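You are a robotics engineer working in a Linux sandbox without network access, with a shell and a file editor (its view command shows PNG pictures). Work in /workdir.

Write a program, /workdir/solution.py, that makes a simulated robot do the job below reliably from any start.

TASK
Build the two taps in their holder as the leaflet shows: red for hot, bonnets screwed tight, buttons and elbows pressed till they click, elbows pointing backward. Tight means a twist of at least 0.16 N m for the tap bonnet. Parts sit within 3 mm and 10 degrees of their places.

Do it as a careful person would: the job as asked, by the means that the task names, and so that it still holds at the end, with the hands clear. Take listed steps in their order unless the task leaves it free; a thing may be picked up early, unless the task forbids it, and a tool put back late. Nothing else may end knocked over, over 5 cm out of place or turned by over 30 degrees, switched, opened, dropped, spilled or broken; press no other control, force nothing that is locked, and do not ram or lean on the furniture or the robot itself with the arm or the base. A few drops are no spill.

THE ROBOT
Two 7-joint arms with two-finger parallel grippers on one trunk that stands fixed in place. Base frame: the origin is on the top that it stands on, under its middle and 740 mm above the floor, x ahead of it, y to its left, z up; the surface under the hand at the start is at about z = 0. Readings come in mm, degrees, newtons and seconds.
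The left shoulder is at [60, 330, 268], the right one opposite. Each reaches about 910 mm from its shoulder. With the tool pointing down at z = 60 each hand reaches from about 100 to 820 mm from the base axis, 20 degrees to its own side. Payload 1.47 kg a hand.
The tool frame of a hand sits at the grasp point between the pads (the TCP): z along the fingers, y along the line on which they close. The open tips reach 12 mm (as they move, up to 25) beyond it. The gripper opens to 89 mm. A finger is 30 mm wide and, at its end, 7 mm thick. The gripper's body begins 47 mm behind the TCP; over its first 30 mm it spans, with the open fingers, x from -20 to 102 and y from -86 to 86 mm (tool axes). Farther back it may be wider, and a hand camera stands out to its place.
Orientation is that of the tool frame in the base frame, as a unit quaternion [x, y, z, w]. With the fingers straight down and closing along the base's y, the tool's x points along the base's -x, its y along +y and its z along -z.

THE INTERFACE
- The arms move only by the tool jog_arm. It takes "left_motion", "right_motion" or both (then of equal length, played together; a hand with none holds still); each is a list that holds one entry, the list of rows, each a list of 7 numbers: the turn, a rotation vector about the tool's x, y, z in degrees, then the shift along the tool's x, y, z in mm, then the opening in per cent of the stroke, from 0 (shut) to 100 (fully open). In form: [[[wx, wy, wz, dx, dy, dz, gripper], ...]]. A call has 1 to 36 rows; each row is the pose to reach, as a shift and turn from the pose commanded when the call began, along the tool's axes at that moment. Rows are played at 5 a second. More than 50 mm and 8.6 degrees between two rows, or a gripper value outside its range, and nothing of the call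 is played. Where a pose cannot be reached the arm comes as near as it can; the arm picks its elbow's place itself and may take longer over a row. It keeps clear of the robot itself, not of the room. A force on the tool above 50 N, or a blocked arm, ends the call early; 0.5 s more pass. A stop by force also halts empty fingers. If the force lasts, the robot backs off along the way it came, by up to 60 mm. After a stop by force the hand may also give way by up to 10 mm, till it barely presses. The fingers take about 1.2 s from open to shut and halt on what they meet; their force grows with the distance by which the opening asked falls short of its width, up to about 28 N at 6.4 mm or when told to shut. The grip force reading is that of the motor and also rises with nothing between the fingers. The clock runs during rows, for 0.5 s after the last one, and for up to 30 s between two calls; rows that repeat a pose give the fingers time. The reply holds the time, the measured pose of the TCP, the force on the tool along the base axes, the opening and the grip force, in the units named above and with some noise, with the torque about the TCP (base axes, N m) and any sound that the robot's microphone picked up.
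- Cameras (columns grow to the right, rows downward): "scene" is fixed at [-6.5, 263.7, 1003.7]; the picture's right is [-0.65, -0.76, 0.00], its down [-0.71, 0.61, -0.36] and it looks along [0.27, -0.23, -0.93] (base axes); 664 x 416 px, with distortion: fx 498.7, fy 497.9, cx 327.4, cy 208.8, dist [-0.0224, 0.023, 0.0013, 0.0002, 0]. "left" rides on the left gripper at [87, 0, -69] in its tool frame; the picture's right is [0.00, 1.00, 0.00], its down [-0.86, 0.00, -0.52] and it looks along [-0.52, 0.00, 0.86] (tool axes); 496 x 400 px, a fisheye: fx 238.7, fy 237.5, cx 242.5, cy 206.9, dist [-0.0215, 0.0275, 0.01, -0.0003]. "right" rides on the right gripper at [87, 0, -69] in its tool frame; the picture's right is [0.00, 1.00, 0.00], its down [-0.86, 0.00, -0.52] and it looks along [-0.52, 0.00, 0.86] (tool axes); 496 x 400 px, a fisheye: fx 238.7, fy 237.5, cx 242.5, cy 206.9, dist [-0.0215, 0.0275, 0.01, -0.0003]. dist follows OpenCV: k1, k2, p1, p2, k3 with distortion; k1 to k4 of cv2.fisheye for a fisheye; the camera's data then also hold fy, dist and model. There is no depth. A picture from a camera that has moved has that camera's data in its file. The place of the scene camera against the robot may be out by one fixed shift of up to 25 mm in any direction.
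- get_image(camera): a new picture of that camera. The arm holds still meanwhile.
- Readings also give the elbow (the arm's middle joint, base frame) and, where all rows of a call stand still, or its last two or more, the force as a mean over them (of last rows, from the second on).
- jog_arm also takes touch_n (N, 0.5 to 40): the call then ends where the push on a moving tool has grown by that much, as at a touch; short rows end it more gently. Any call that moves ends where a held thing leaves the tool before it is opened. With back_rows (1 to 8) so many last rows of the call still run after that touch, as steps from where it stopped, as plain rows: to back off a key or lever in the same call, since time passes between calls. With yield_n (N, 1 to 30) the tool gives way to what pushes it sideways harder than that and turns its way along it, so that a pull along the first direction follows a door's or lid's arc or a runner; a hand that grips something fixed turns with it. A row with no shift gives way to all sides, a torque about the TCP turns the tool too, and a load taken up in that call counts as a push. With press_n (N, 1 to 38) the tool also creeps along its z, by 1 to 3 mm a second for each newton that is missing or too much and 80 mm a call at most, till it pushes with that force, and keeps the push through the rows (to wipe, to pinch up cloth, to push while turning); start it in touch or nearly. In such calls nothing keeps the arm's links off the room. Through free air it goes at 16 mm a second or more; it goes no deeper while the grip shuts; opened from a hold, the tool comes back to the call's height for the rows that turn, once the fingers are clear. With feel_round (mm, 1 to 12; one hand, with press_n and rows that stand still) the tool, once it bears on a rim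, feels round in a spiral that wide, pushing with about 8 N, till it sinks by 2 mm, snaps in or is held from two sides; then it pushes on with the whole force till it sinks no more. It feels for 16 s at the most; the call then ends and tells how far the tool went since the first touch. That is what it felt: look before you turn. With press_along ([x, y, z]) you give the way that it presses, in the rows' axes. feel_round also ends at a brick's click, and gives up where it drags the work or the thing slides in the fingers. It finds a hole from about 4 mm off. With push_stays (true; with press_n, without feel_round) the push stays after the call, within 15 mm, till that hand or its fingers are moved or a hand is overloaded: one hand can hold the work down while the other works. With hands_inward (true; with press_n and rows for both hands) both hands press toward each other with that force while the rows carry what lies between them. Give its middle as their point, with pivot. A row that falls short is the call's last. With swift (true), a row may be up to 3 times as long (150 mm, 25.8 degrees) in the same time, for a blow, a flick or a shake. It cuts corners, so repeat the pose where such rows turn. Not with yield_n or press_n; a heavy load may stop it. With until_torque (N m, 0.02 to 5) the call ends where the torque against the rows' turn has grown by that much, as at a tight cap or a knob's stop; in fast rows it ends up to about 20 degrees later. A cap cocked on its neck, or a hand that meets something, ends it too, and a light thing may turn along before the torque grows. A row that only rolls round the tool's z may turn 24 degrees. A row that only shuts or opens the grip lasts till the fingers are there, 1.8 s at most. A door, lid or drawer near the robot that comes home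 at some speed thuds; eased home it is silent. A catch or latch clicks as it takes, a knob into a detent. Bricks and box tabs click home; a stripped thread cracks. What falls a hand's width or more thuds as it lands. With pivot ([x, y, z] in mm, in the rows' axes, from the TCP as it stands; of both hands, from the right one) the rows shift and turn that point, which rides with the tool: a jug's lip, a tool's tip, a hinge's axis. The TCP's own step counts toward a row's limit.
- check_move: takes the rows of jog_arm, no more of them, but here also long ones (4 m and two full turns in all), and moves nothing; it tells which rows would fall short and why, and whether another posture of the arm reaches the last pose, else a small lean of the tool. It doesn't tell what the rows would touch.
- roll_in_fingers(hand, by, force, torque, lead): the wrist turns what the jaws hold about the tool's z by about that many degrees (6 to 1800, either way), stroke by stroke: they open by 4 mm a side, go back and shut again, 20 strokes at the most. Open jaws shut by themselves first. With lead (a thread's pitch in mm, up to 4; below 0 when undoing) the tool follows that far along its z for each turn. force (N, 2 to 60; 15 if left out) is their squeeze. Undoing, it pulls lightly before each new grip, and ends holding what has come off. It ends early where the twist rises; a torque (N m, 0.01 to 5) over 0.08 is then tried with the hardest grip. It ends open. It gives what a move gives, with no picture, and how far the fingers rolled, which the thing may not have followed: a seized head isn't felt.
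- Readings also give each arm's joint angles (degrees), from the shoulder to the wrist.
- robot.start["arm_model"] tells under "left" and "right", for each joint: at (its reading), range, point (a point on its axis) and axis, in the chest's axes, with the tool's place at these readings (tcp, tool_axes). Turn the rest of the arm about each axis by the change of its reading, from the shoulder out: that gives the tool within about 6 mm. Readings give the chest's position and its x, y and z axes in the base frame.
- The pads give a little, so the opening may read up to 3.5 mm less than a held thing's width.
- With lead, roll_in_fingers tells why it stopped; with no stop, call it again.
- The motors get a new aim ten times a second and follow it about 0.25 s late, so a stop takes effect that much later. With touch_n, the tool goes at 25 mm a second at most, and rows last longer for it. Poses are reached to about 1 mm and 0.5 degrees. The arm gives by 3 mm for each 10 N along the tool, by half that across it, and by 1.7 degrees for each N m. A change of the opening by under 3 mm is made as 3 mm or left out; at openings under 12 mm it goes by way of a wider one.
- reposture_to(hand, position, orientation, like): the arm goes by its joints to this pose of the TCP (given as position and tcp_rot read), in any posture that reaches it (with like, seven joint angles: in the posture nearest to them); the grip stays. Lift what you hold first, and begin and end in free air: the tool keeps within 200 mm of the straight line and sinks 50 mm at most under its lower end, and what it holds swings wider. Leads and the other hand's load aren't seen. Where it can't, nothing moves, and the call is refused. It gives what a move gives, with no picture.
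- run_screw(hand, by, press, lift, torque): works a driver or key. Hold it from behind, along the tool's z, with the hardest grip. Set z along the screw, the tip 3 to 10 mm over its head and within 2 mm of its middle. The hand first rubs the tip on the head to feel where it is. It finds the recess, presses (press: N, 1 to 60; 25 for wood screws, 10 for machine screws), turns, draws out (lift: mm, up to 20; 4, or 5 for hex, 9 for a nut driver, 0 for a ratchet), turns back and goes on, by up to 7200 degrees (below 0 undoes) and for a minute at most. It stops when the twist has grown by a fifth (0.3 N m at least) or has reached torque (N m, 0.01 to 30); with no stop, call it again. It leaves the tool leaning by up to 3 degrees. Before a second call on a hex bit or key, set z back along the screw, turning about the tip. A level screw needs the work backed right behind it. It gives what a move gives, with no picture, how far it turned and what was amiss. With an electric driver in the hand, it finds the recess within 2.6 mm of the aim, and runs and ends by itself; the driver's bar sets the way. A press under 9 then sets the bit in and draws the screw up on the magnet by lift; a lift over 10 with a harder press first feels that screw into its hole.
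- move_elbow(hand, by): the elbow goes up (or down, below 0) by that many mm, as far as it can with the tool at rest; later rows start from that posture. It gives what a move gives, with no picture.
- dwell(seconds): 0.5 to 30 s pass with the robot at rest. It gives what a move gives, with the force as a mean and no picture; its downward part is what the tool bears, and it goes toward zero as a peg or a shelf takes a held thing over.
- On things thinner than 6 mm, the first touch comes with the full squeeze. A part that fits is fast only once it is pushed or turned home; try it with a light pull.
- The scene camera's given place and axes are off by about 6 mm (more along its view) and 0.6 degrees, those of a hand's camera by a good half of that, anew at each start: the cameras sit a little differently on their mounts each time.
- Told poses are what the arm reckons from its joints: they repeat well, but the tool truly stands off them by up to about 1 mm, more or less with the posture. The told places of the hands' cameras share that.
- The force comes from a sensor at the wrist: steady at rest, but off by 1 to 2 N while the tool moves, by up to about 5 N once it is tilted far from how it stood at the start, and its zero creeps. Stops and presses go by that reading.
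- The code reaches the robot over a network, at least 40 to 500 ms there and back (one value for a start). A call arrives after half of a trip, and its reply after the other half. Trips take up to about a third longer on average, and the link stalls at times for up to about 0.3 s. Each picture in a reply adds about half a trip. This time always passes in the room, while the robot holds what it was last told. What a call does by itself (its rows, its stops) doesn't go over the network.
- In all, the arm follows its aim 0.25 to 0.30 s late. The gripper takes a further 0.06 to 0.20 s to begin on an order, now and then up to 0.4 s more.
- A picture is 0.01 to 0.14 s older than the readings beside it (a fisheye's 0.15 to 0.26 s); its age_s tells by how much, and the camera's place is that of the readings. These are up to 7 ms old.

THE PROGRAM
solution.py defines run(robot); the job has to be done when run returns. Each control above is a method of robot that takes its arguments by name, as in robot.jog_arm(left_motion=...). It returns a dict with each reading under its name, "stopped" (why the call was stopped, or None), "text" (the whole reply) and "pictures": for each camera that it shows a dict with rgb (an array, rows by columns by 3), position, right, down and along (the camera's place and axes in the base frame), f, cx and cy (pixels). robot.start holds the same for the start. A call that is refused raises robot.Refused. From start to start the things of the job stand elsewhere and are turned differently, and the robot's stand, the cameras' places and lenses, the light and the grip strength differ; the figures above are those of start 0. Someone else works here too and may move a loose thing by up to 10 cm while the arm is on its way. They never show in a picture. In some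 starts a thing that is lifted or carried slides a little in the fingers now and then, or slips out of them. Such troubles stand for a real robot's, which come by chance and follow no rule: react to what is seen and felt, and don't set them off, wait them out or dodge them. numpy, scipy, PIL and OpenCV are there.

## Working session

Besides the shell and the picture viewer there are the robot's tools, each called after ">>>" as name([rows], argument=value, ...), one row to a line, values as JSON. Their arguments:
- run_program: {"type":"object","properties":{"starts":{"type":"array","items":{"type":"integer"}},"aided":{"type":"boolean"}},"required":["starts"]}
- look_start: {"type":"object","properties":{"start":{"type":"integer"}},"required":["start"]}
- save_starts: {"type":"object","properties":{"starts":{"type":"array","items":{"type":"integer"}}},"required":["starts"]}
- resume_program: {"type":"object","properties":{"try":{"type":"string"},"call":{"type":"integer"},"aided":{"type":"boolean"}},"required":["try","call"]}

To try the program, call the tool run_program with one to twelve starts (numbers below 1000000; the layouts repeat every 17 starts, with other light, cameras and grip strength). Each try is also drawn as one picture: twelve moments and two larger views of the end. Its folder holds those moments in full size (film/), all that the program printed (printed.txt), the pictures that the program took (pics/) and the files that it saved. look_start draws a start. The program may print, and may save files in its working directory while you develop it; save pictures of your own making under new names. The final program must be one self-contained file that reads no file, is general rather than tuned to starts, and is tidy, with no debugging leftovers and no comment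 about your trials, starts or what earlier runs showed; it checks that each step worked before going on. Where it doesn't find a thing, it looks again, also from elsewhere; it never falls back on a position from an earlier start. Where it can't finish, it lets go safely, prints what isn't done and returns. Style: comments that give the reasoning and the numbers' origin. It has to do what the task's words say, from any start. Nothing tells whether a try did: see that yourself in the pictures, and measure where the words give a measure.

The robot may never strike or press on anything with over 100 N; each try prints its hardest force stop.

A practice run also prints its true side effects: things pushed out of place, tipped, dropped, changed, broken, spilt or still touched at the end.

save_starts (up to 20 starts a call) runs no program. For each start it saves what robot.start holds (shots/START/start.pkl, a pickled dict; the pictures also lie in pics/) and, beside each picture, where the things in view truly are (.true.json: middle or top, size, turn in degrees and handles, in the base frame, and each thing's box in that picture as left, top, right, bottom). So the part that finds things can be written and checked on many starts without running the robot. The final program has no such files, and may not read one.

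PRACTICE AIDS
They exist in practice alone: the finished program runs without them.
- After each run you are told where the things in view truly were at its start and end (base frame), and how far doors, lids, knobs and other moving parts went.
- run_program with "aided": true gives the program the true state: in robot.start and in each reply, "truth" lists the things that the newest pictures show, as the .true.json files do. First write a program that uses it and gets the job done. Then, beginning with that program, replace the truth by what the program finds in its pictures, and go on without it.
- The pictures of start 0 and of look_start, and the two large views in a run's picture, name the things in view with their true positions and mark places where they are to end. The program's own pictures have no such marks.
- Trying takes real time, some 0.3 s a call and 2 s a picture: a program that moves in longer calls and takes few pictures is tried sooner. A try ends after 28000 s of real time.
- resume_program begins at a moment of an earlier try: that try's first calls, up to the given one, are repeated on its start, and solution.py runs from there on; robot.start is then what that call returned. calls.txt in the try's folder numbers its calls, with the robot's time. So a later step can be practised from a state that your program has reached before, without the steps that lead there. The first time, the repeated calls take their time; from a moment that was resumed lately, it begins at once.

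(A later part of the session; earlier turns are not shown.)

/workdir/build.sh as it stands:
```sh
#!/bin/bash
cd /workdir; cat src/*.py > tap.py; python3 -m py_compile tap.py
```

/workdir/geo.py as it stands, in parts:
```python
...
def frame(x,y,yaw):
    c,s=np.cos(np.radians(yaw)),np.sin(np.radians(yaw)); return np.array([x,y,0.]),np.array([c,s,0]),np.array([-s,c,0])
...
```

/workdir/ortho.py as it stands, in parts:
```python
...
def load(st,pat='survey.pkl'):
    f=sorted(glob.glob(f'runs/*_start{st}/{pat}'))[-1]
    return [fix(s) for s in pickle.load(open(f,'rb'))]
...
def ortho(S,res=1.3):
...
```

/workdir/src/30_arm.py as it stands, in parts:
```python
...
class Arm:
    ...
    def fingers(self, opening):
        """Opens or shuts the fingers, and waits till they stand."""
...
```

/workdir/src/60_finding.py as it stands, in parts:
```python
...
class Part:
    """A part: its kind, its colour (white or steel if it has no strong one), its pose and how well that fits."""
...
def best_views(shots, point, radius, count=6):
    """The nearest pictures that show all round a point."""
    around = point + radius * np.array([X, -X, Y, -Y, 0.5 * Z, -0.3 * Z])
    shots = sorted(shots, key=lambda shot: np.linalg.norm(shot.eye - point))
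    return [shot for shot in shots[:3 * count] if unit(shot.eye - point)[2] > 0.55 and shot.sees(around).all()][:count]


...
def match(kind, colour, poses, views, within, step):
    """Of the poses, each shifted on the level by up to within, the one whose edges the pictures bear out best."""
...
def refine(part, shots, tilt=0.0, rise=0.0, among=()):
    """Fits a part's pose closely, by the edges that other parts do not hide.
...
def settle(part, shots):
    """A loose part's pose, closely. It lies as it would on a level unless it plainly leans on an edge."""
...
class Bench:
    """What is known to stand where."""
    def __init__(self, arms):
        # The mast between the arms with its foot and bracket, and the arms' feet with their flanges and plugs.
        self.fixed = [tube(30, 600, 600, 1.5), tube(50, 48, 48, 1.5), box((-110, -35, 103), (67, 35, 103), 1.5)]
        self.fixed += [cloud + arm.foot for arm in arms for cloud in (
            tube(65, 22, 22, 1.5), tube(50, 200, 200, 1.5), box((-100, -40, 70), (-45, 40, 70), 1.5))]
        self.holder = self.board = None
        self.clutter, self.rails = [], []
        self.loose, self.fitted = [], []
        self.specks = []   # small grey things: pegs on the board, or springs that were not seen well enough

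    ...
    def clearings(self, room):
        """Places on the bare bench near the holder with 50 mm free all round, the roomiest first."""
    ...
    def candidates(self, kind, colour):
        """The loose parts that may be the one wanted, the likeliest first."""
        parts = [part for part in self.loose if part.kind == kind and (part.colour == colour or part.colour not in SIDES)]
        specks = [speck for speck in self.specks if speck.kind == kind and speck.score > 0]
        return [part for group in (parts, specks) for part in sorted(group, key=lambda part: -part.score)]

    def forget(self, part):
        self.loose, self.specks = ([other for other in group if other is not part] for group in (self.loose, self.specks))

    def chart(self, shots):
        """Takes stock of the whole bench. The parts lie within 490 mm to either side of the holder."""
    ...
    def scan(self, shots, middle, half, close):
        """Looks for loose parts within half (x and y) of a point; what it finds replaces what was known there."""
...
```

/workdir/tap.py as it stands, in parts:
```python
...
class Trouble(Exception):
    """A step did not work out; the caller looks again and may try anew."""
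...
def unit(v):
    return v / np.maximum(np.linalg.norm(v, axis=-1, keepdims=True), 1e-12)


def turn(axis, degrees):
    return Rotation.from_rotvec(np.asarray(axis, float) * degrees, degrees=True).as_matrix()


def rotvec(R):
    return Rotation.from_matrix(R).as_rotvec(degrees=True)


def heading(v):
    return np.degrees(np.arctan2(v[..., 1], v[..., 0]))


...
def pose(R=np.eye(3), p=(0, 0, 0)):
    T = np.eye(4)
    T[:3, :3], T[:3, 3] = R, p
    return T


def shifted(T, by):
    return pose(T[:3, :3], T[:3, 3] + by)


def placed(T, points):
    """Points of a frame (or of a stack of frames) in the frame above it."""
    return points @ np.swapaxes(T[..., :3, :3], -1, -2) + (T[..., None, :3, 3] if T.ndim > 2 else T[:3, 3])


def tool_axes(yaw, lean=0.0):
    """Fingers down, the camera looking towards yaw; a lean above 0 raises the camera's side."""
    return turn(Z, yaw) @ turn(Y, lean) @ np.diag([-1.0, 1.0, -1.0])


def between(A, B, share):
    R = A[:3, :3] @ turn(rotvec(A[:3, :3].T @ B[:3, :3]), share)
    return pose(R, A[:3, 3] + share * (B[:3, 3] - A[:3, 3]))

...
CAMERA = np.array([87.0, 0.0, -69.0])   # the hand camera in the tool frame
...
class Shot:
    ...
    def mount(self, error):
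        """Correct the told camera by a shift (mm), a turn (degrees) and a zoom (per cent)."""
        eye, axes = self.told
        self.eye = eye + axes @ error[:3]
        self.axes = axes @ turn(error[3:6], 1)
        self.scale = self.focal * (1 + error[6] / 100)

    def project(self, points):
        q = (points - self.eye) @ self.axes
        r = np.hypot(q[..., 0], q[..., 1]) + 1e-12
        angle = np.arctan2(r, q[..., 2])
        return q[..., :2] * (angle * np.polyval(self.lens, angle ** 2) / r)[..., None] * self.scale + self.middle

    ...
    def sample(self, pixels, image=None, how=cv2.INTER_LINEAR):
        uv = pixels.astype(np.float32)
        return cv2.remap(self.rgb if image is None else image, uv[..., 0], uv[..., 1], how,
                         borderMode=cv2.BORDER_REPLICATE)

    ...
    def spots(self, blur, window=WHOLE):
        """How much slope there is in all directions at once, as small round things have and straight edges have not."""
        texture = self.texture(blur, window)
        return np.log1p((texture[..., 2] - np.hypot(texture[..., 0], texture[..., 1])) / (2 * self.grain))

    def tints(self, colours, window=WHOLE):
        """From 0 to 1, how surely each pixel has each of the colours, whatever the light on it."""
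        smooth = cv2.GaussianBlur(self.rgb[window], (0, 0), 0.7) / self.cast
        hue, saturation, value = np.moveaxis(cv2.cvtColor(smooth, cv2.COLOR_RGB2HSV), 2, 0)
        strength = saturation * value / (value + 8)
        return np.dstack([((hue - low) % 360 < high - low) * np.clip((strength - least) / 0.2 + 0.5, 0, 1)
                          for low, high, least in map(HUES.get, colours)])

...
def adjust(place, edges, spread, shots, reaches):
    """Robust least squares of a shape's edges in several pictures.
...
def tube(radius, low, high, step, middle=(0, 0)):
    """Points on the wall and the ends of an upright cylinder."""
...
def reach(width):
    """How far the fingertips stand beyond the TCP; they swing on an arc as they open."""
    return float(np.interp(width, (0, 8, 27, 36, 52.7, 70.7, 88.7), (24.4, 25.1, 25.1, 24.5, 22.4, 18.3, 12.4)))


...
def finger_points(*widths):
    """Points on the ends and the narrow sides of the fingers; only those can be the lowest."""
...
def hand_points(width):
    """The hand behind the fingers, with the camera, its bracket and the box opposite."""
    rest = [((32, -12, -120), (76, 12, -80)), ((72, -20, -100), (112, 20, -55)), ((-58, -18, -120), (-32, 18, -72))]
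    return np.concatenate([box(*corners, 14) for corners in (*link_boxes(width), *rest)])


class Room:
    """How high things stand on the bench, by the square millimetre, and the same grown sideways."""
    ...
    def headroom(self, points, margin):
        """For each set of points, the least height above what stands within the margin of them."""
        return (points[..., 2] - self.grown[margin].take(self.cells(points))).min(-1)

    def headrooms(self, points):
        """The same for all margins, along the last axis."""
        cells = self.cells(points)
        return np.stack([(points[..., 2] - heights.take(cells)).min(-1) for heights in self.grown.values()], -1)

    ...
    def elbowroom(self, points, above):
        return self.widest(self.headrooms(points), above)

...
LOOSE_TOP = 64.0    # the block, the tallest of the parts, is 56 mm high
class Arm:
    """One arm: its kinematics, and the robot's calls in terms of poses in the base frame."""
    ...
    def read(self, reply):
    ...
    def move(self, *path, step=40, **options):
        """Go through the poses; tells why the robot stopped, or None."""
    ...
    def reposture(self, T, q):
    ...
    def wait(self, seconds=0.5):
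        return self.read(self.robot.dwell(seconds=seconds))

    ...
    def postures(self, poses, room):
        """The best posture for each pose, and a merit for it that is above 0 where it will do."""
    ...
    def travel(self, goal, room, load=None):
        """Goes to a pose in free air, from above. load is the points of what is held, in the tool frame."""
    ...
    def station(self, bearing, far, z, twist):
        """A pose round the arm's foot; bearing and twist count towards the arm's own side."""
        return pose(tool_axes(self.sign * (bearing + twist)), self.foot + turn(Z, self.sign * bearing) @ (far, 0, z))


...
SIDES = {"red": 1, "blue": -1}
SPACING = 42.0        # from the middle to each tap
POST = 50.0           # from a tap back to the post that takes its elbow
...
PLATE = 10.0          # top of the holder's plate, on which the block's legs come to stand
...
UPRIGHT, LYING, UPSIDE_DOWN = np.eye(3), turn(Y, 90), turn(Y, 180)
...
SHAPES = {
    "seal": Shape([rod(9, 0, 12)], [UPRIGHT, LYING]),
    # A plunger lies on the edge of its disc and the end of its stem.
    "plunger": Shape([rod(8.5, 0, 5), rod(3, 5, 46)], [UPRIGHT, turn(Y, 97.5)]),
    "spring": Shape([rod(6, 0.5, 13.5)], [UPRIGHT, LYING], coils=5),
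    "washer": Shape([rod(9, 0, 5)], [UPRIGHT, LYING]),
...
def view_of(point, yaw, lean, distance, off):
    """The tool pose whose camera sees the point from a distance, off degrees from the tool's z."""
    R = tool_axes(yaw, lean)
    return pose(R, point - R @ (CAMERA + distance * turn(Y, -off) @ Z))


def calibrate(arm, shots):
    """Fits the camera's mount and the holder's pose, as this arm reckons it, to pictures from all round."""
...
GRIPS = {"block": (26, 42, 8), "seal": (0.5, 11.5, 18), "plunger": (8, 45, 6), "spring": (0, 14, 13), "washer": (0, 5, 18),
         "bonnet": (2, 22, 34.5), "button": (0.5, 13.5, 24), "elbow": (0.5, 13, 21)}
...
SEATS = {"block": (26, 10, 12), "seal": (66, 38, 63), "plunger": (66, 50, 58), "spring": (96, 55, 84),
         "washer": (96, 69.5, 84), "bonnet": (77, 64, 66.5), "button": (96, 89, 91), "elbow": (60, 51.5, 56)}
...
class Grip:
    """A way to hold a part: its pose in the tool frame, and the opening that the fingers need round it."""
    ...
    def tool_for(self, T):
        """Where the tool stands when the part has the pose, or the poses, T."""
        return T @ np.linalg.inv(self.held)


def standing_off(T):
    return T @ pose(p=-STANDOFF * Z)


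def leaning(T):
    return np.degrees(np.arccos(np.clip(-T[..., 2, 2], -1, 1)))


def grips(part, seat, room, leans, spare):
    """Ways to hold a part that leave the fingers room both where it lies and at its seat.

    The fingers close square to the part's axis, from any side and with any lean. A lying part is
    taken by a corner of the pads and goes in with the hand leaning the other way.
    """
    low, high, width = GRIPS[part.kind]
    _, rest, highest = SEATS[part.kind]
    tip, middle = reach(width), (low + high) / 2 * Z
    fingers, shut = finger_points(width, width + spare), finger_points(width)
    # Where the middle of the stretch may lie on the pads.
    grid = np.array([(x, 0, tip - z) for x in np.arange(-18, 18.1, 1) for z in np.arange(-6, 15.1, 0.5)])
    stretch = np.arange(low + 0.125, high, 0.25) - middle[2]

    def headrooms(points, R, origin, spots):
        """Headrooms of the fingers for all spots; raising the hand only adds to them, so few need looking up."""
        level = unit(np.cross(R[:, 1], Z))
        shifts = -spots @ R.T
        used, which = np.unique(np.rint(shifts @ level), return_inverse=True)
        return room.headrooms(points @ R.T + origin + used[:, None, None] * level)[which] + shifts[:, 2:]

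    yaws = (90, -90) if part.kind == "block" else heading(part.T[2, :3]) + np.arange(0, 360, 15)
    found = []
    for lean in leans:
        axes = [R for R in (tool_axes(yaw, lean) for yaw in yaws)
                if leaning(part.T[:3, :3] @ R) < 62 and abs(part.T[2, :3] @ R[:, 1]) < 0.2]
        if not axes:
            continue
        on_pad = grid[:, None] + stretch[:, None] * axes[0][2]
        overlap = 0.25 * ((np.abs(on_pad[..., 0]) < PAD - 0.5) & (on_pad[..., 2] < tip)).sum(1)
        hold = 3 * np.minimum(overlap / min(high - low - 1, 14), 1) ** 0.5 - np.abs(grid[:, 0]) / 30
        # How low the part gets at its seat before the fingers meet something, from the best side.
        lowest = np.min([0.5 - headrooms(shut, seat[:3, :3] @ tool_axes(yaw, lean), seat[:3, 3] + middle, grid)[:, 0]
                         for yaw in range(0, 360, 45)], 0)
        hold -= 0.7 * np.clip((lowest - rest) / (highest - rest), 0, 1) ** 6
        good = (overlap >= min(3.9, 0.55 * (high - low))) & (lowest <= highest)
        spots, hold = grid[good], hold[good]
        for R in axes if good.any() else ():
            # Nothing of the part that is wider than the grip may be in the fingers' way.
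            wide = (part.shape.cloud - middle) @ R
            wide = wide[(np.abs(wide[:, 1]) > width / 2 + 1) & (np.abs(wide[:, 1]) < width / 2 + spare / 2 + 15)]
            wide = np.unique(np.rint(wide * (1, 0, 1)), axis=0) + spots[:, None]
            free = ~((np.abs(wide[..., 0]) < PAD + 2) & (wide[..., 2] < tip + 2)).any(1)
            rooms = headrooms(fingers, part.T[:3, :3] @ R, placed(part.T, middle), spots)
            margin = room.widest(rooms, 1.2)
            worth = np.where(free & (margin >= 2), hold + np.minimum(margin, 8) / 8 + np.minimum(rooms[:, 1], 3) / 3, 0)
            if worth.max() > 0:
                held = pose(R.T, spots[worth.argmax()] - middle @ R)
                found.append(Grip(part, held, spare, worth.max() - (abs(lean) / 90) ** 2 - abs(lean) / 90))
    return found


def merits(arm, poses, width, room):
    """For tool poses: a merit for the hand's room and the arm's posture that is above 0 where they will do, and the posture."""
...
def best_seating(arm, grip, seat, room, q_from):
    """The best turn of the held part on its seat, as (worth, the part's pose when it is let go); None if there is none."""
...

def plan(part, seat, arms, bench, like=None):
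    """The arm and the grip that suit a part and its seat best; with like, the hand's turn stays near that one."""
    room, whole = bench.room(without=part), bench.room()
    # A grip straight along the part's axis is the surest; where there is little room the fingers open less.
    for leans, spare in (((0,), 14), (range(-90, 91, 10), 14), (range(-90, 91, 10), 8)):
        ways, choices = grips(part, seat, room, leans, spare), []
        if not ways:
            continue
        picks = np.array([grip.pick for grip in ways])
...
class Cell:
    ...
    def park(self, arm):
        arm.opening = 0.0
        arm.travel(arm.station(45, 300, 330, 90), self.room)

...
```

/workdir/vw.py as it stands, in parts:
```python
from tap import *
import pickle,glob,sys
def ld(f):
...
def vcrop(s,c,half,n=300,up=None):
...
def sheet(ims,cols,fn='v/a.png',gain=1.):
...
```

```bash
cd /workdir && python3 - <<'E'
s=open('src/65_grasp.py').read()
s=s.replace('''    taken by a corner of the pads and goes in with the hand leaning the other way.
    """''','''    taken by a corner of the pads and goes in with the hand leaning the other way. With no seat,
    the part is only to be moved on the bench.
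    """''')
s=s.replace('''                if leaning(part.T[:3, :3] @ R) < 62 and abs''','''                if leaning(part.T[:3, :3] @ R) < 62 and (seat is None or leaning(R) < 72) and abs''') if 0 else s
s=s.replace('''        lowest = np.min([0.5 - headrooms(shut, seat[:3, :3] @ tool_axes(yaw, lean), seat[:3, 3] + middle, grid)[:, 0]
                         for yaw in range(0, 360, 45)], 0)
''','''        lowest = rest if seat is None else np.min([
            0.5 - headrooms(shut, seat[:3, :3] @ tool_axes(yaw, lean), seat[:3, 3] + middle, grid)[:, 0] for yaw in range(0, 360, 45)], 0)
''')
s=s.replace('''            worth = np.where(free & (margin >= 2), hold + np.minimum(margin, 8) / 8 + np.minimum(rooms[:, 1], 3) / 3, 0)
            if worth.max() > 0:
                held = pose(R.T, spots[worth.argmax()] - middle @ R)
                found.append(Grip(part, held, spare, worth.max() - (abs(lean) / 90) ** 2 - abs(lean) / 90))
''','''            worth = np.where(free & (margin >= 2), hold + np.minimum(margin, 8) / 8 + np.minimum(rooms[:, 1], 3) / 3, 0)
            if worth.max() > 0:
                held = pose(R.T, spots[worth.argmax()] - middle @ R)
                slant = (leaning(part.T[:3, :3] @ R) if seat is None else abs(lean)) / 90
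                found.append(Grip(part, held, spare, worth.max() - slant - slant ** 2))
''')
i=s.index('def plan(')
s=s[:i]+'''def picks(part, seat, arms, bench, like=None):
    """Lists of ways to pick a part up, as (worth, arm, grip, posture), the best first.

    A grip straight along the part's axis is the surest, so those come first; last come ways in which the
    fingers open less. With like, the hand's turn stays near that one.
    """
    room, whole, ways_up = bench.room(without=part), bench.room(), [part]
    if part.kind in ("seal", "spring", "washer") and part.T[2, 2] < 0.7:
        # Their two ends are alike.
        ways_up.append(Part(part.kind, part.colour, part.T @ pose(UPSIDE_DOWN, part.shape.height * Z), part.score))
    for leans, spare in (((0,), 14), (range(-90, 91, 10), 14), (range(-90, 91, 10), 8)):
        ways, choices = [grip for way_up in ways_up for grip in grips(way_up, seat, room, leans, spare)], []
        if ways:
            poses, width = np.array([grip.pick for grip in ways]), ways[0].open
            clear = whole.elbowroom(placed(standing_off(poses), np.r_[finger_points(width), hand_points(width)]), 2) >= 1
            for arm in arms:
                merit, q = merits(arm, poses, width, room)
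                merit -= np.linalg.norm(poses[:, :2, 3] - arm.foot[:2], axis=1) / 1000 + 0.5 * (spare < 10)
                if like is not None:
                    merit -= np.linalg.norm(rotvec(like.T @ poses[:, :3, :3]), axis=1) / 200
                choices += [(grip.worth + merit[k], arm, grip, q[k]) for k, grip in enumerate(ways) if clear[k] and np.isfinite(merit[k])]
        yield sorted(choices, key=lambda choice: -choice[0])


class Plan:
    """Which arm takes a part, how, and to which pose on the bench if it cannot go straight to its seat."""

    def __init__(self, worth=-np.inf, arm=None, grip=None, stop=None):
        self.worth, self.arm, self.grip, self.stop = worth, arm, grip, stop


def direct(part, seat, arms, bench, like=None):
    """The best way to take a part straight to its seat. An easy one is worth about 8, a bare one 3."""
    room, best = bench.room(without=part), Plan()
    for choices, enough in zip(picks(part, seat, arms, bench, like), (6.5, 4.5, 0)):
        tried = set()
        for worth, arm, grip, q in choices:
            # For a round part the seat looks the same from each side, so one grip of each lean tells for all.
            sort = arm.side, round(grip.held[0, 2], 1), 0 if part.shape.round else round(grip.held[1, 0], 1)
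            if sort not in tried and worth + 2 > best.worth:
                tried.add(sort)
                seating = best_seating(arm, grip, seat, room, q)
                if seating and worth + seating[0] > best.worth:
                    best = Plan(worth + seating[0], arm, grip)
        if best.worth > enough:
            break
    return best


def relay(part, seat, arms, bench, like=None):
    """The best way to move a part to a clearing, turned so that it can be taken to its seat from there."""
    room, best = bench.room(without=part), Plan()
    stages = picks(part, None, arms, bench, like)
    choices = (next(stages) + next(stages) or next(stages))[:60]
    lifted = shifted(part.T, -np.r_[part.middle[:2], part.cloud[:, 2].min()])
    for place in bench.clearings(room)[:4] if choices else ():
        for yaw in [0] if part.shape.round and part.T[2, 2] > 0.99 else range(0, 360, 45):
            stop = pose(turn(Z, yaw), place) @ lifted
            onward = direct(Part(part.kind, part.colour, stop), seat, arms, bench).worth
            for arm in arms if onward > best.worth else ():
                mine = [(worth, grip) for worth, taker, grip, _ in choices if taker is arm]
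                moves = stop @ np.linalg.inv(part.T) @ np.array([grip.pick for _, grip in mine]).reshape(-1, 4, 4)
                for (worth, grip), merit in zip(mine, merits(arm, moves, mine[0][1].open, room)[0] if mine else ()):
                    if min(worth + merit, onward) + 0.1 * (worth + merit) > best.worth:
                        best = Plan(min(worth + merit, onward) + 0.1 * (worth + merit), arm, grip,
                                    stop @ np.linalg.inv(part.T) @ grip.part.T)
        if best.worth > 6:
            break
    return best


def plan(part, seat, arms, bench, like=None):
    """The straight way, unless it is poor and a stop on the way is plainly better."""
    best = direct(part, seat, arms, bench, like)
    if best.worth < 4.5:
        other = relay(part, seat, arms, bench, like)
        best = other if other.worth > best.worth + 1.5 else best
    return best
'''
open('src/65_grasp.py','w').write(s)
E
cat > src/70_survey.py <<'E'


# ---------------------------------------------------------------- looking round

def pictures_from(arm, poses, room, count=None):
    """Pictures from those of the poses that the arm can reach, up to a count."""
    shots, arm.opening = [], 0.0
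    for T in poses:
        if len(shots) != count and arm.postures(T[None], room)[1][0] > 0:
            arm.travel(T, room)
            shots.append(arm.look())
    return shots


def sweep(arm, room, wanted, turned=0):
    """Pictures from two arcs round the arm's foot, 210 mm up, where their y is wanted."""
    stations = [(bearing + turned, 390, 210, 90) for bearing in range(-52, 53, 13)]
    stations += [(bearing + turned, 270, 210, 270) for bearing in range(91, -72, -18)]
    return pictures_from(arm, [T for T in (arm.station(*station) for station in stations) if wanted(T[1, 3])], room)


def survey(arms, bench):
    """Finds the holder, learns on it how the cameras are mounted, and takes stock of the bench."""
    for arm in arms:
        arm.opening = 0.0
        arm.reposture(arm.rest, arm.rest_q)
        arm.parked = True
    room, shots, seen = bench.room(), [], []
    for turned in (0, 7):
        if not seen:
            shots += [shot for arm in arms for shot in sweep(arm, room, lambda y: abs(y) < 400, turned)]
            seen = [T for T in map(holder_in, shots) if T is not None]
    if not seen:
        raise Trouble("the holder was not found")
    holder = min(seen, key=lambda T: sum(np.linalg.norm(T[:3, 3] - other[:3, 3]) for other in seen))
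    middle = placed(holder, np.array([-17, 0, 15.0]))
    for arm in arms[::-1]:
        # Views from all round and with some lean tell the mount from the holder's place; the last are spares.
        views = [(35, 0, 8), (35, 0, 30), (110, 20, 25), (110, 0, 8), (180, -20, 10), (180, 0, 30), (250, 0, 8), (325, 20, 25),
                 (325, 0, 8), (285, 0, 25), (250, 20, 25), (215, 0, 15), (145, 0, 25), (70, -15, 10), (70, 15, 25)]
        poses = [view_of(middle, heading(middle - arm.foot) + arm.sign * twist, lean, 175, off) for twist, lean, off in views]
        try:
            calibrate(arm, pictures_from(arm, poses, room, 9))
        except Trouble:
            calibrate(arm, pictures_from(arm, [shifted(T, 25 * Z) for T in poses[::-1]], room))
        shots += sweep(arm, room, lambda y: abs(y) >= 400 and abs(y - holder[1, 3]) < 600)
        mine = [shot for shot in shots if shot.side == arm.side]
        arm.cast = np.median([shot.cast for shot in mine], 0)
        for shot in mine:
            shot.mount(arm.mount)
            shot.cast = arm.cast
    bench.holder = between(arms[0].holder, arms[1].holder, 0.5)
    bench.chart(shots)


def look_round(arm, bench, point, distance, count, R):
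    """Pictures of a point from above and from round about, with the hand turned as nearly like R as may be."""
    room, shots, arm.opening = bench.room(), [], 0.0
    hand = np.r_[finger_points(0), hand_points(0)]
    facing = heading(R[:, 1]) - 90
    for slant, bearing in ((22, 90), (0, 0), (22, -90), (27, 180), (25, 135), (25, -135), (24, 0), (24, 45), (24, -45)):
        way = turn(Z, facing + bearing) @ turn(Y, slant) @ Z
        if len(shots) == count or room.headroom(point + np.arange(60, distance, 5)[:, None] * way, 5) < 0:
            continue
        options = [(yaw, lean, far) for yaw in range(-180, 180, 20) for lean in (0, -20, 20) for far in (0, 40, 90)]
        poses = np.array([pose(tool_axes(facing + yaw, lean), point + (distance + far) * way) @ pose(p=-CAMERA)
                          for yaw, lean, far in options])
        # The point has to lie well inside the picture, and short of the fingers.
        sight, cloud = -way @ poses[:, :3, :3], placed(poses, hand)
        good = (np.abs(np.degrees(np.arctan2(-sight[:, 0], sight[:, 2])) - 13) < 16) & (np.abs(sight[:, 1]) < 0.6)
        good &= (room.headroom(cloud, 14) > 10) & (cloud[..., 2].min(1) > LOOSE_TOP)
        if good.any():
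            poses, cost = poses[good], (np.abs(options) / (60, 25, 35)).sum(1)[good]
            merit = arm.postures(poses, room)[1]
            if merit.max() > 0:
                arm.travel(poses[np.where(merit > 0, merit - cost, -np.inf).argmax()], room)
                shots.append(arm.look())
    return shots


def nearest_arm(arms, point):
    return min(arms, key=lambda arm: np.linalg.norm(point - arm.foot))


def inspect(arm, bench, part, R):
    """The part as close pictures show it, or None if it is not there; what lies round it is taken down anew."""
    shots = look_round(arm, bench, part.middle, 190 if part.kind == "block" else 160, 4, R)
    bench.forget(part)
    if len(shots) < 2:
        return None
    before = bench.loose
    bench.scan(shots, part.middle, np.full(2, 130 if part.kind == "block" else 90), close=True)
    for seen in bench.candidates(part.kind, part.colour):
        if np.linalg.norm(seen.middle - part.middle) < 25 and seen in bench.loose and seen not in before:
            bench.forget(seen)
            bench.loose.append(settle(seen, shots))
            return bench.loose[-1]
    return None


def search(arms, bench, point):
    """Looks round a point from higher up; with no point, over the whole bench."""
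    if point is None:
        room, y = bench.room(), bench.holder[1, 3]
        shots = [shot for arm in arms for shot in sweep(arm, room, lambda there: abs(there - y) < 650, 5)]
        bench.scan(shots, np.array([300, y, 0]), np.array([340, 600]), close=False)
    else:
        arm, point = nearest_arm(arms, point), point * (1, 1, 0)
        R, shots = tool_axes(heading(point - arm.foot) + 90 * arm.sign), []
        for axes in (R, turn(Z, 180 * arm.sign) @ R):
            shots += look_round(arm, bench, point, 260, 3, axes)
        bench.scan(shots, point, np.full(2, 200), close=False)


def find(kind, colour, seat, arms, bench):
    """A loose part of a kind as the arm that is to take it has just seen it, and the plan for it."""
    for wider in ("near", "everywhere", None):
        for _ in range(8):
            parts = bench.candidates(kind, colour)
            if not parts:
                break
            part, looked = parts[0], []
            best = plan(part, seat, arms, bench)
            arm = best.arm or nearest_arm(arms, part.middle)
            # Each arm reckons places a little differently, so the one that takes the part has to have seen it.
            while part is not None and arm not in looked:
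                R = best.grip.pick[:3, :3] if best.arm else tool_axes(heading(part.middle - arm.foot) + 90 * arm.sign)
                bench.missed, part = part.middle, inspect(arm, bench, part, R)
                looked.append(arm)
                if part is not None:
                    best = plan(part, seat, arms, bench, R)
                    arm = best.arm or arm
            if part is not None:
                if best.arm is None:
                    raise Trouble(f"no way was found to take the {kind} to its place")
                return part, best
        if wider == "everywhere" or wider and bench.missed is not None:
            search(arms, bench, bench.missed if wider == "near" else None)
    raise Trouble(f"no {kind} was found")
E
cat > src/75_handling.py <<'E'


# ---------------------------------------------------------------- handling a part

TOUCH = 4.0   # N; the force reading is off by up to 2 N while the tool moves

# How far apart the tries lie when a part does not go in: about the play that it has there.
PLAY = {"block": 0.7, "seal": 0.8, "plunger": 1.5, "spring": 2.0, "washer": 1.0, "bonnet": 0.9, "button": 0.8, "elbow": 0.6}
# The aim itself, then two rings round it.
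TRIES = np.array([np.zeros(3)] + [turn(Z, bearing) @ X * far for far, bearings in (
    (1, (0, 180, 60, 240, 120, 300)), (1.9, (30, 210, 90, 270, 150, 330)), (2.7, (0, 180, 60, 240, 120, 300))) for bearing in bearings])


def holds(arm, grip):
    """Whether the opening is the part's width; pads and rubber give, so it may read up to 3.5 mm less."""
    return arm.opening == 0 and -3.5 < arm.width - grip.width < 2


def let_go(arm, grip):
    arm.fingers(grip.open)
    arm.move(standing_off(arm.aim), step=10)


def pick(arm, grip, room):
    """Takes a part that has just been seen closely, and lifts it."""
    part, arm.opening = grip.part, grip.open
    arm.travel(standing_off(grip.pick), room)
    seen = refine(part, [arm.look()])
    if seen.score < 0.4 * part.score or np.linalg.norm(seen.middle - part.middle) > 2.5:
        raise Trouble(f"the {part.kind} is no longer where it was seen")
    if arm.move(grip.pick, step=4, touch_n=TOUCH + 1):
        if np.linalg.norm((arm.pose - grip.pick)[:3, 3]) > 2.5:
            arm.move(standing_off(grip.pick), step=10)
            raise Trouble(f"the fingers met something on the way to the {part.kind}")
        arm.move(shifted(arm.aim, 1.2 * Z))
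    arm.fingers(0)
    if not holds(arm, grip):
        width = arm.width
        let_go(arm, grip)
        raise Trouble(f"the fingers shut to {width:.1f} mm, which is not the {part.kind}")
    # The fingers centre the part between them; along the pads it stays where it was.
    grip.held = shifted(grip.held, (np.linalg.inv(arm.pose) @ part.T - grip.held)[:3, 3] * (1, 0, 1))


def carry(arm, grip, T, room):
    """Takes the held part to a pose in free air."""
    arm.travel(grip.tool_for(T), room, placed(grip.held, grip.part.shape.cloud[::7]))
    if not holds(arm, grip):
        raise Trouble(f"the {grip.part.kind} slipped out")


def has_slid(arm, grip):
    """Looks at the held part and, if it has slid or swung in the fingers, corrects the grip.

    One picture gives no depth, so the part is taken to have slid the way its weight pulls.
    """
    shot, part = arm.look(), grip.part
    start, closing = arm.pose @ grip.held, arm.pose[:3, 1]
    middle = placed(start, np.mean(GRIPS[part.kind][:2]) * Z)
    down = unit(closing * closing[2] - Z)

    def place(slide, aside=0.0, swing=0.0):
        return pose(turn(closing, swing), middle + slide * down + aside * closing) @ shifted(start, -middle)

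    options = [(slide, 0, swing) for slide in np.arange(-1, 12, 0.5) for swing in range(-30, 31, 6)]
    poses = np.array([place(*option) for option in options])
    rough = match(part.kind, part.colour, poses, [shot], 0, 1)[0]
    x = np.array(options[np.abs(poses - rough.T).sum((1, 2)).argmin()], float)
    agree = rough.score
    if not part.shape.coils:
        finer, agree = adjust(lambda more, _: place(*(x + more)), rough.edges, (3, 0.5, 4), [shot], (3, 2))
        x += finer
    slid = agree > 0.4 and (abs(x[0]) > 1.2 or abs(x[2]) > 6)
    if slid:
        grip.held = np.linalg.inv(arm.pose) @ place(*x)
    return slid, x, agree


def put_down(arm, grip, T, room):
    """Sets the held part down on the bench, in a pose that it can rest in."""
    carry(arm, grip, shifted(T, 15 * Z), room)
    if arm.move(grip.tool_for(shifted(T, 0.3 * Z)), step=2, touch_n=TOUCH):
        arm.move(shifted(arm.aim, 1.2 * Z))
    let_go(arm, grip)


def insert(arm, grip, seat, target, entry, room):
    """Lowers the held part on to its seat and lets go.

    seat is the place on the map, target the same as this arm has measured it, and entry the place of
    the stem's loose top, which the part has to find first.
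    """
    kind = grip.part.kind
    mouth, rest, highest = SEATS[kind]
    for _ in range(3):
        seating = best_seating(arm, grip, seat, room, arm.q)
        if seating is None:
            raise Trouble(f"the {kind} does not fit in as it is held")
        goal = target @ np.linalg.inv(seat) @ seating[1]
        lowest, off = goal[2, 3] - target[2, 3], (entry - target[:3, 3]) * (1, 1, 0)

        def at(height, aside):
            return grip.tool_for(shifted(goal, (height - lowest) * Z + aside))

        carry(arm, grip, shifted(goal, (max(mouth, 96 * (kind == "bonnet")) + 15 - lowest) * Z + off), room)
        if not has_slid(arm, grip)[0]:
            break
    for aside in TRIES @ arm.aim[:3, :3].T * 0 + TRIES * PLAY[kind]:
        stop = arm.move(at(mouth + 3, off + aside), step=4, touch_n=TOUCH)
        stop = stop or arm.move(at(max(mouth - 4, lowest), off + aside), at(lowest, aside * (not off.any())), step=1.5, touch_n=TOUCH)
        if not holds(arm, grip):
            raise Trouble(f"the {kind} slipped out")
        height = (arm.pose @ grip.held)[2, 3] - target[2, 3]
        if height < highest + 1:
            if stop:
                arm.move(shifted(arm.aim, 1.2 * Z))
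            let_go(arm, grip)
            return
        arm.move(shifted(arm.aim, max(mouth + 3 - height, 3) * Z), step=4)
    raise Trouble(f"the {kind} does not go in")


def upright(arms, points, yaws, spins, fingers, room):
    """The arm and the turn in which a hand, fingers down, can stand at a point and turn through the spins.

    points holds the place as each arm reckons it; the arm that is already out has the first call.
    """
    options = []
    for arm in arms:
        for yaw in yaws:
            poses = np.array([pose(tool_axes(yaw + spin), points[arm]) for spin in spins])
            merit, q = merits(arm, poses, max(fingers), room)
            margin = room.elbowroom(placed(poses, finger_points(*fingers)), 1).min()
            if np.isfinite(merit).all() and np.abs(np.diff(q, axis=0)).max(initial=0) < 60:
                options.append((merit.min() + min(margin, 8) / 4 - arm.parked - abs(q[0, 6] - arm.q[6]) / 400, arm, yaw))
    if not options:
        raise Trouble("no hand can stand upright there")
    return max(options, key=lambda option: option[0])[1:]


def press(arm, touch, most, room):
    """Presses with the shut fingertips, which meet the part at the pose touch, till it clicks; tells whether it did."""
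    arm.opening = 0.0
    arm.travel(shifted(touch, 8 * Z), room)
    arm.wait()
    zero, arm.heard = arm.force, ""
    arm.move(shifted(touch, -2 * Z), step=1.2, touch_n=TOUCH)
    for _ in range(16):
        push = arm.force - zero
        if "snap" in arm.heard or push[2] > most:
            break
        # Under load the arm also gives sideways, by 0.15 mm a newton; left so, that would tip the block.
        arm.move(shifted(arm.aim, np.r_[0.15 * push[:2], -1.3]))
    arm.move(shifted(arm.aim, 20 * Z), step=5)
    return "snap" in arm.heard
E
cat > src/80_job.py <<'E'


# ---------------------------------------------------------------- the job

# The leaflet's steps; all but the first are done for both taps.
STEPS = [("block", "white")] + [(kind, colour) for kind in ("seal", "plunger", "spring", "washer", "bonnet", "button", "elbow")
                                for colour in SIDES]
# How high a part's lower end stands over the holder's foot in the finished tap.
HOME = {"block": 10, "seal": 38, "plunger": 50, "spring": 55, "washer": 69.5, "bonnet": 56, "button": 88, "elbow": 50.3}
COLOURS = {"block": "white", "seal": "orange", "spring": "steel", "washer": "brass", "bonnet": "white"}
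TWIST = 0.28   # N m; well over the 0.16 asked for, and under half of what the thread bears


class Job:
    def __init__(self, robot):
        self.robot = robot
        self.arms = [Arm(robot, side) for side in ("left", "right")]
        for arm, other in (self.arms, self.arms[::-1]):
            arm.other = other
        self.bench = Bench(self.arms)
        # The block and the tops of the stems have play. Where they were last seen is kept in the holder's frame.
        self.block, self.stems = pose(p=PLATE * Z), {}
        self.done = []

    @property
    def arm(self):
        """The arm that is out."""
        return min(self.arms, key=lambda arm: arm.parked)

    def seat(self, kind, tap, arm=None):
        """The frame under a part's place, level with the holder's foot: on the map, or as an arm finds it."""
        point = np.array([POST * (kind == "elbow"), SPACING * SIDES.get(tap, 0), 50])
        if arm is None or kind == "block":
            return (arm or self.bench).holder @ pose(p=point * (1, 1, 0))
        return arm.holder @ pose(turn(Z, heading(self.block[:3, 0])), placed(self.block, point) * (1, 1, 0))

    def part(self, kind, tap, height, arm=None):
        return Part(kind, COLOURS.get(kind, tap), shifted(self.seat(kind, tap, arm), height * Z))

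    def bring(self, kind, tap):
        """Finds a part, takes it to its seat, with a stop on the way if need be, and lets go of it there."""
        bench, seat = self.bench, self.seat(kind, tap)
        for _ in range(3):
            part, best = find(kind, tap, seat, self.arms, bench)
            arm, grip = best.arm, best.grip
            pick(arm, grip, bench.room())
            bench.forget(part)
            room = bench.room()
            try:
                if best.stop is None:
                    target = self.seat(kind, tap, arm)
                    entry = placed(arm.holder, self.stems[tap]) if kind in ("spring", "washer", "bonnet") else target[:3, 3]
                    insert(arm, grip, seat, target, entry, room)
                    bench.missed = seat[:3, 3]
                    return
                put_down(arm, grip, best.stop, room)
                bench.loose.append(Part(kind, part.colour, best.stop, 1.0))
            except Trouble:
                bench.missed = arm.pose[:3, 3]
                if holds(arm, grip):
                    put_down(arm, grip, grip.part.T, room)
                    bench.loose.append(part)
                raise

    def look(self, kind, tap, height):
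        """Looks at the block and at a part that should stand at a height on it; gives the pictures and the part as seen."""
        arm = self.arm
        point = shifted(self.seat(kind, tap), 60 * Z)[:3, 3]
        shots = look_round(arm, self.bench, point, 150, 3, arm.pose[:3, :3])
        if len(shots) < 2:
            arm = arm.other
            shots = look_round(arm, self.bench, point, 150, 3, tool_axes(heading(point - arm.foot) + 90 * arm.sign))
        others = [self.part(*step, HOME[step[0]], arm) for step in self.done[1:] if step[0] in ("bonnet", "button", "elbow")]
        part = self.part(kind, tap, height, arm)
        block = Part("block", "white", arm.holder @ self.block)
        block = refine(block, shots, tilt=0.5, rise=0.5, among=others + [part] * (kind in ("bonnet", "button")))
        local = np.linalg.inv(arm.holder) @ block.T
        if block.score < 0.3 or np.linalg.norm(local[:3, 3] - PLATE * Z) > 2.5 or np.linalg.norm(rotvec(local[:3, :3])) > 3:
            if kind != "block":
                raise Trouble("the block does not sit in its holder")
            return shots, None
        self.block = local
        if kind in ("plunger", "spring", "washer"):
            chamber = Part("chamber", "white", shifted(self.seat(kind, tap, arm), PLATE * Z))
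            plunger = refine(self.part("plunger", tap, HOME["plunger"], arm), shots, tilt=2, rise=3,
                             among=[chamber] + [part] * (kind == "washer"))
            self.stems[tap] = placed(np.linalg.inv(arm.holder) @ plunger.T, plunger.shape.height * Z)
            if kind == "plunger":
                return shots, plunger
            return shots, refine(part, shots, tilt=3, rise=3, among=[plunger])
        if kind == "seal":
            # Deep in the chamber it shows only from above, by its colour.
            shot = max(shots, key=lambda shot: unit(shot.eye - part.middle)[2])
            face = shot.project(placed(part.T, tube(5, 12, 12, 2)))
            part.score = float(shot.sample(face[None], shot.tints(["orange"])[..., 0]).mean())
            return shots, part
        if kind == "elbow":
            poses = np.array([part.T @ pose(turn(Z, spin)) for spin in range(0, 360, 8)])
            part = match(kind, tap, poses, shots, 1.2, 1.2)[0]
        return shots, block if kind == "block" else refine(part, shots, tilt=3, rise=3)

    def sits(self, kind, tap, height, slack):
        """The part as seen, if it stands on its seat within slack of a height; else None."""
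        part = self.look(kind, tap, height)[1]
        if part is not None:
            off = np.linalg.inv(self.seat(kind, tap, self.arm)) @ part.T
            least = 0.1 if kind == "spring" else 0.3
            if part.score > least and abs(off[2, 3] - height) < slack and np.hypot(*off[:2, 3]) < 3 and off[2, 2] > 0.99:
                return part
        return None

    def over(self, kind, tap, height):
        return {arm: shifted(self.seat(kind, tap, arm), height * Z)[:3, 3] for arm in self.arms}

    def screw(self, tap):
        """Screws a bonnet down a turn at a time; the hand drifts as it rolls, so it is centred again for each."""
        room, width = self.bench.room(), GRIPS["bonnet"][2]
        points = self.over("bonnet", tap, SEATS["bonnet"][1] + 7 + reach(width))
        arm, yaw = upright(self.arms, points, range(0, 360, 30), (0, -35, -70, -35, 0, 35, 70), (width, width + 10), room)
        at = pose(tool_axes(yaw), points[arm])
        arm.opening = width + 10
        arm.travel(standing_off(at), room)
        # The thread's pitch is 2 mm and it is four turns long.
        for turns in range(7):
            if arm.move(shifted(at, -2 * min(turns, 4) * Z), step=4, touch_n=TOUCH + 2):
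                break
            reply = arm.read(self.robot.roll_in_fingers(hand=arm.side, by=360, force=25, torque=TWIST, lead=2))
            arm.aim = arm.pose
            if reply["stopped"]:
                arm.move(standing_off(arm.aim), step=10)
                return "torque asked for" in reply["stopped"]
        arm.move(standing_off(arm.aim), step=10)
        return False

    def aim_elbow(self, tap, spin):
        """Takes a loose elbow by its top, with the nozzle between the fingers, and turns it by spin."""
        room, spins = self.bench.room(), np.linspace(0, spin, int(abs(spin) / 20) + 2)
        # Held this high, the links of the fingers pass over the buttons.
        points = self.over("elbow", tap, 71 + reach(18))
        nozzle = heading(self.bench.holder[:3, 0]) - spin
        arm, yaw = upright(self.arms, points, (nozzle, nozzle + 180), spins, (18, 28), room)
        at = pose(tool_axes(yaw), points[arm])
        arm.opening = 28
        arm.travel(standing_off(at), room)
        if not arm.move(at, step=3, touch_n=TOUCH):
            arm.fingers(0)
            arm.move(*(pose(tool_axes(yaw + spin), points[arm]) for spin in spins[1:]))
            arm.fingers(28)
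        arm.move(standing_off(arm.aim), step=10)

    def click(self, kind, tap):
        # A button clicks at about 10 N and an elbow at about 22; either stands 1 mm higher till then.
        points = self.over(kind, tap, HOME[kind] + SHAPES[kind].height + 1 + reach(0))
        room = self.bench.room()
        arm, yaw = upright(self.arms, points, range(0, 360, 30), (0,), (0,), room)
        return press(arm, pose(tool_axes(yaw), points[arm]), 24 if kind == "button" else 36, room)

    def fasten(self, kind, tap, part):
        """Screws or presses a part home that stands loose on its seat; tells whether it is there."""
        clicked = False
        for _ in range(5):
            if kind == "bonnet":
                tight = self.screw(tap)
                if self.sits(kind, tap, HOME[kind], 1.5) and tight:
                    return True
                continue
            spin = -heading((np.linalg.inv(self.bench.holder) @ part.T)[:3, 0]) if kind == "elbow" else 0
            if abs(spin) > (7 if clicked else 4):
                # Turning an elbow undoes its catch.
                self.aim_elbow(tap, spin)
                clicked = False
            elif clicked:
                return True
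            else:
                clicked = self.click(kind, tap)
            part = self.sits(kind, tap, HOME[kind] + (not clicked), 2.5)
            if part is None:
                break
        return False

    def fit(self, kind, tap):
        """One step of the leaflet."""
        rest, name = SEATS[kind][1], kind if kind == "block" else f"{tap} tap's {kind}"
        for _ in range(6):
            try:
                self.bring(kind, tap)
            except Trouble as trouble:
                print(f"The {name}: {trouble}.")
            self.bench.fitted.append(self.part(kind, tap, rest))
            part = self.sits(kind, tap, rest, 3)
            if part is not None:
                if rest != HOME[kind] and not self.fasten(kind, tap, part):
                    break
                self.bench.fitted[-1] = self.part(kind, tap, HOME[kind])
                self.done.append((kind, tap))
                return
            self.bench.fitted.pop()
        raise Trouble(f"the {name} could not be fitted")

    def clear_hands(self):
        for arm in self.arms:
            if not arm.parked:
                arm.park(self.bench.room())


def run(robot):
    job = Job(robot)
    try:
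        survey(job.arms, job.bench)
        for step in STEPS:
            job.fit(*step)
        print("Both taps are built.")
    except Trouble as trouble:
        print(f"Stopped: {trouble}. Not done:", ", ".join(f"{kind} ({tap})" for kind, tap in STEPS[len(job.done):]))
    job.clear_hands()
E
sed -i 's/        self.holder = self.board = None/        self.holder = self.board = None\n        self.missed = None   # where a part was last known to be/' src/60_finding.py
sed -i 's/    for aside in TRIES @ arm.aim\[:3, :3\].T \* 0 + TRIES \* PLAY\[kind\]:/    for aside in TRIES * PLAY[kind]:/' src/75_handling.py
./build.sh
cat > t3.py <<'E'
from tap import *
import pickle,sys,time,ex
def setup(st):
    B=pickle.load(open(f'v/bench{st}.pkl','rb')); start=pickle.load(open(f'shots/{st%17}/start.pkl','rb'))
    arms=[Arm(ex.R0(start),s) for s in('left','right')]
    for a,o in (arms,arms[::-1]):
        a.other=o; a.pose=a.aim=a.rest; a.q=a.rest_q; a.holder=B.holder; a.parked=True
    B.fixed=Bench(arms).fixed
    for p in B.loose+B.specks: p.shape=SHAPES[p.kind]
    return B,arms
if __name__=='__main__':
  for st in map(int,sys.argv[1:]):
    B,arms=setup(st); H=B.holder; out=[]; t0=time.time()
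    for sp in sorted(B.specks,key=lambda s:-s.score)[:max(0,2-sum(p.kind=='spring' for p in B.loose))]: B.specks.remove(sp); B.loose.append(sp)
    for kind,col in STEPS:
            c=B.candidates(kind,col)
            if not c: continue
            p=c[0]; seat=H@pose(p=(POST*(kind=='elbow'),SIDES.get(col,0)*SPACING,0))
            P=plan(p,seat,arms,B); lean=lambda T:np.degrees(np.arcsin(T[2,0].clip(-1,1)))
            if P.arm is None: out.append(f'FAIL {kind} {p.middle.round()} up{p.T[2,2]:.1f}')
            elif P.stop is not None: out.append(f'RELAY {kind} w{P.worth:.1f} lean{lean(P.grip.pick):.0f} {P.stop[:2,3].round()}')
            elif P.worth<5.5: out.append(f'{kind} w{P.worth:.1f} lean{lean(P.grip.pick):.0f}')
            B.forget(p); B.fitted.append(Part(kind,p.colour,shifted(seat,HOME[kind]*Z)))
    print(st,'%.0fs'%(time.time()-t0),' | '.join(out),flush=True)
E
export OMP_NUM_THREADS=1; python3 t3.py 102 103 104 105 106 107 108 109 110 > v/t3a.txt 2>&1 & OMP_NUM_THREADS=1 python3 t3.py 111 112 113 114 115 116 117 118 > v/t3b.txt 2>&1; wait; cat /workdir/v/t3a.txt /workdir/v/t3b.txt
```

```text
102 7s FAIL plunger [110. 248.   7.] up-0.1 | button w4.9 lean50
103 13s seal w5.0 lean-30 | RELAY elbow w7.2 lean20 [ 147. -145.] | FAIL elbow [ 207. -310.   10.] up0.0
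104 14s RELAY elbow w7.4 lean0 [ 328. -222.]
105 5s seal w5.0 lean-30
106 16s seal w5.0 lean-30 | FAIL bonnet [76. 68. 12.] up-1.0 | RELAY elbow w7.2 lean10 [ 329. -250.] | elbow w4.9 lean50
107 10s spring w4.9 lean40 | RELAY elbow w7.1 lean0 [ 169. -160.]
108 12s RELAY elbow w6.8 lean0 [ 266. -307.] | FAIL elbow [ 360. -177.   10.] up0.0
109 7s 
110 6s FAIL plunger [384. 426.   7.] up-0.1
111 13s RELAY elbow w6.6 lean-20 [ 225. -104.]
112 38s RELAY seal w4.3 lean-30 [ 256. -354.]
113 9s elbow w5.3 lean-20
114 19s RELAY seal w5.9 lean40 [ 360. -300.] | FAIL elbow [334. -46.  10.] up0.0 | RELAY elbow w7.0 lean0 [ 259. -246.]
115 9s 
116 8s elbow w5.1 lean60
117 9s seal w4.8 lean-10
118 7s seal w4.7 lean60
```

```bash
cd /workdir && cat > t5.py <<'E'
import t3,sys
from tap import *
np.set_printoptions(precision=1,suppress=True,linewidth=170)
lean=lambda T:np.degrees(np.arcsin(T[2,0].clip(-1,1)))
def upto(st,step):
    B,arms=t3.setup(st); H=B.holder
    for sp in sorted(B.specks,key=lambda s:-s.score)[:max(0,2-sum(p.kind=='spring' for p in B.loose))]: B.specks.remove(sp); B.loose.append(sp)
    for kind,col in STEPS:
        c=B.candidates(kind,col)
        if not c: continue
        p=c[0]; seat=H@pose(p=(POST*(kind=='elbow'),SIDES.get(col,0)*SPACING,0))
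        if kind==step[0] and np.linalg.norm(p.middle[:2]-step[1])<10: return B,arms,p,seat
        B.forget(p); B.fitted.append(Part(kind,p.colour,shifted(seat,HOME[kind]*Z)))
if __name__=='__main__':
  for st,step in ((102,('plunger',(110,248))),(103,('elbow',(207,-310))),(108,('elbow',(360,-177))),(114,('elbow',(334,-46)))):
    B,arms,p,seat=upto(st,step); room=B.room(p)
    print(st,p.colour,'axis',p.T[:3,2],'holder',B.holder[:2,3],heading(B.holder[:3,0]),'seat',seat[:2,3])
    G=grips(p,None,room,range(-90,91,10),14); print(' free grips',len(G),sorted({round(lean(g.pick)) for g in G}))
    for ch in picks(p,None,arms,B): print(' picks',len(ch),[(round(w,1),a.side,round(lean(g.pick))) for w,a,g,q in ch[:4]])
    print(' clearings',B.clearings(room)[:4])
    G=grips(p,seat,room,range(-90,91,10),14); print(' seat grips',[(round(lean(g.pick)),[ (lambda s:s and round(s[0],1))(best_seating(a,g,seat,room,np.zeros(7))) for a in arms]) for g in G][:14])
E
python3 t5.py
```

```text
102 red axis [-1.   0.  -0.1] holder [198.1  30.3] -0.08083933890159282 seat [198.2  72.3]
 free grips 0 []
 picks 0 []
 picks 0 []
 picks 0 []
 clearings [array([ 220. , -209.7,    0. ]), array([ 260. , -309.7,    0. ]), array([ 320. , -209.7,    0. ]), array([ 480. , -369.7,    0. ])]
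 seat grips []
103 blue axis [-0.7  0.7  0. ] holder [297.9  29. ] 0.15744422749163633 seat [348.  -12.9]
 free grips 14 [-60, -50, -40, -30, -20, -10, 0, 10, 20, 30, 40, 50, 60]
 picks 0 []
 picks 0 []
 picks 0 []
 clearings [array([ 180., -171.,    0.]), array([ 300., -211.,    0.]), array([ 300., -311.,    0.]), array([ 400., -351.,    0.])]
 seat grips [(20, [None, None]), (30, [None, None]), (40, [np.float64(0.9), np.float64(0.8)]), (50, [np.float64(1.3), np.float64(1.2)]), (60, [np.float64(1.3), np.float64(1.2)]), (-60, [np.float64(0.9), np.float64(1.0)]), (-50, [np.float64(0.6), np.float64(0.9)]), (-40, [np.float64(0.5), np.float64(0.9)]), (-30, [np.float64(-0.2), np.float64(0.5)]), (-20, [None, None])]
108 blue axis [1.  0.3 0. ] holder [297.9 -70.2] 0.10114132068840741 seat [ 348.  -112.1]
 free grips 0 []
 picks 0 []
 picks 0 []
 picks 0 []
 clearings [array([ 380. , -290.2,    0. ]), array([ 280. , -310.2,    0. ]), array([ 340. , -390.2,    0. ]), array([ 240. , -410.2,    0. ])]
 seat grips []
114 red axis [ 0.7 -0.7  0. ] holder [248.3 -20.3] 0.047435639335188226 seat [298.2  21.8]
 free grips 0 []
 picks 0 []
 picks 0 []
 picks 0 []
 clearings [array([ 260. , -260.3,    0. ]), array([ 340. , -320.3,    0. ]), array([ 260. , -380.3,    0. ]), array([ 360. , -420.3,    0. ])]
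 seat grips []
```

```bash
cd /workdir && cat > t6.py <<'E'
from t5 import *
import vw
def hmap(room,c,half=110):
    i,j=(np.array(c[:2])-Room.CORNER).astype(int); h=room.grown[1][max(i-half,0):i+half,j-half:j+half][::-1,::-1]
    im=cv2.applyColorMap(np.clip(np.sqrt(h/200)*255,0,255).astype(np.uint8),cv2.COLORMAP_TURBO)[...,::-1]
    return cv2.resize(im,(300,300),interpolation=cv2.INTER_NEAREST).astype(np.float32)
if __name__=='__main__':
  import ortho
  ims=[];im2=[]
  for st,step in ((102,('plunger',(110,248))),(103,('elbow',(207,-310))),(108,('elbow',(360,-177))),(114,('elbow',(334,-46)))):
    B,arms,p,seat=upto(st,step); ims.append(hmap(B.room(),p.middle))
    S=ortho.load(st); s=best_views(S,p.middle,15)[0]; g=np.linspace(110,-110,300)
    P=np.stack([*np.meshgrid(g+p.middle[0],g+p.middle[1],indexing='ij'),np.full((300,300),8)],-1); im2.append(s.sample(s.project(P))*1.4)
  vw.sheet(ims+im2,4)
E
python3 t6.py
```

```text
(no output)
```

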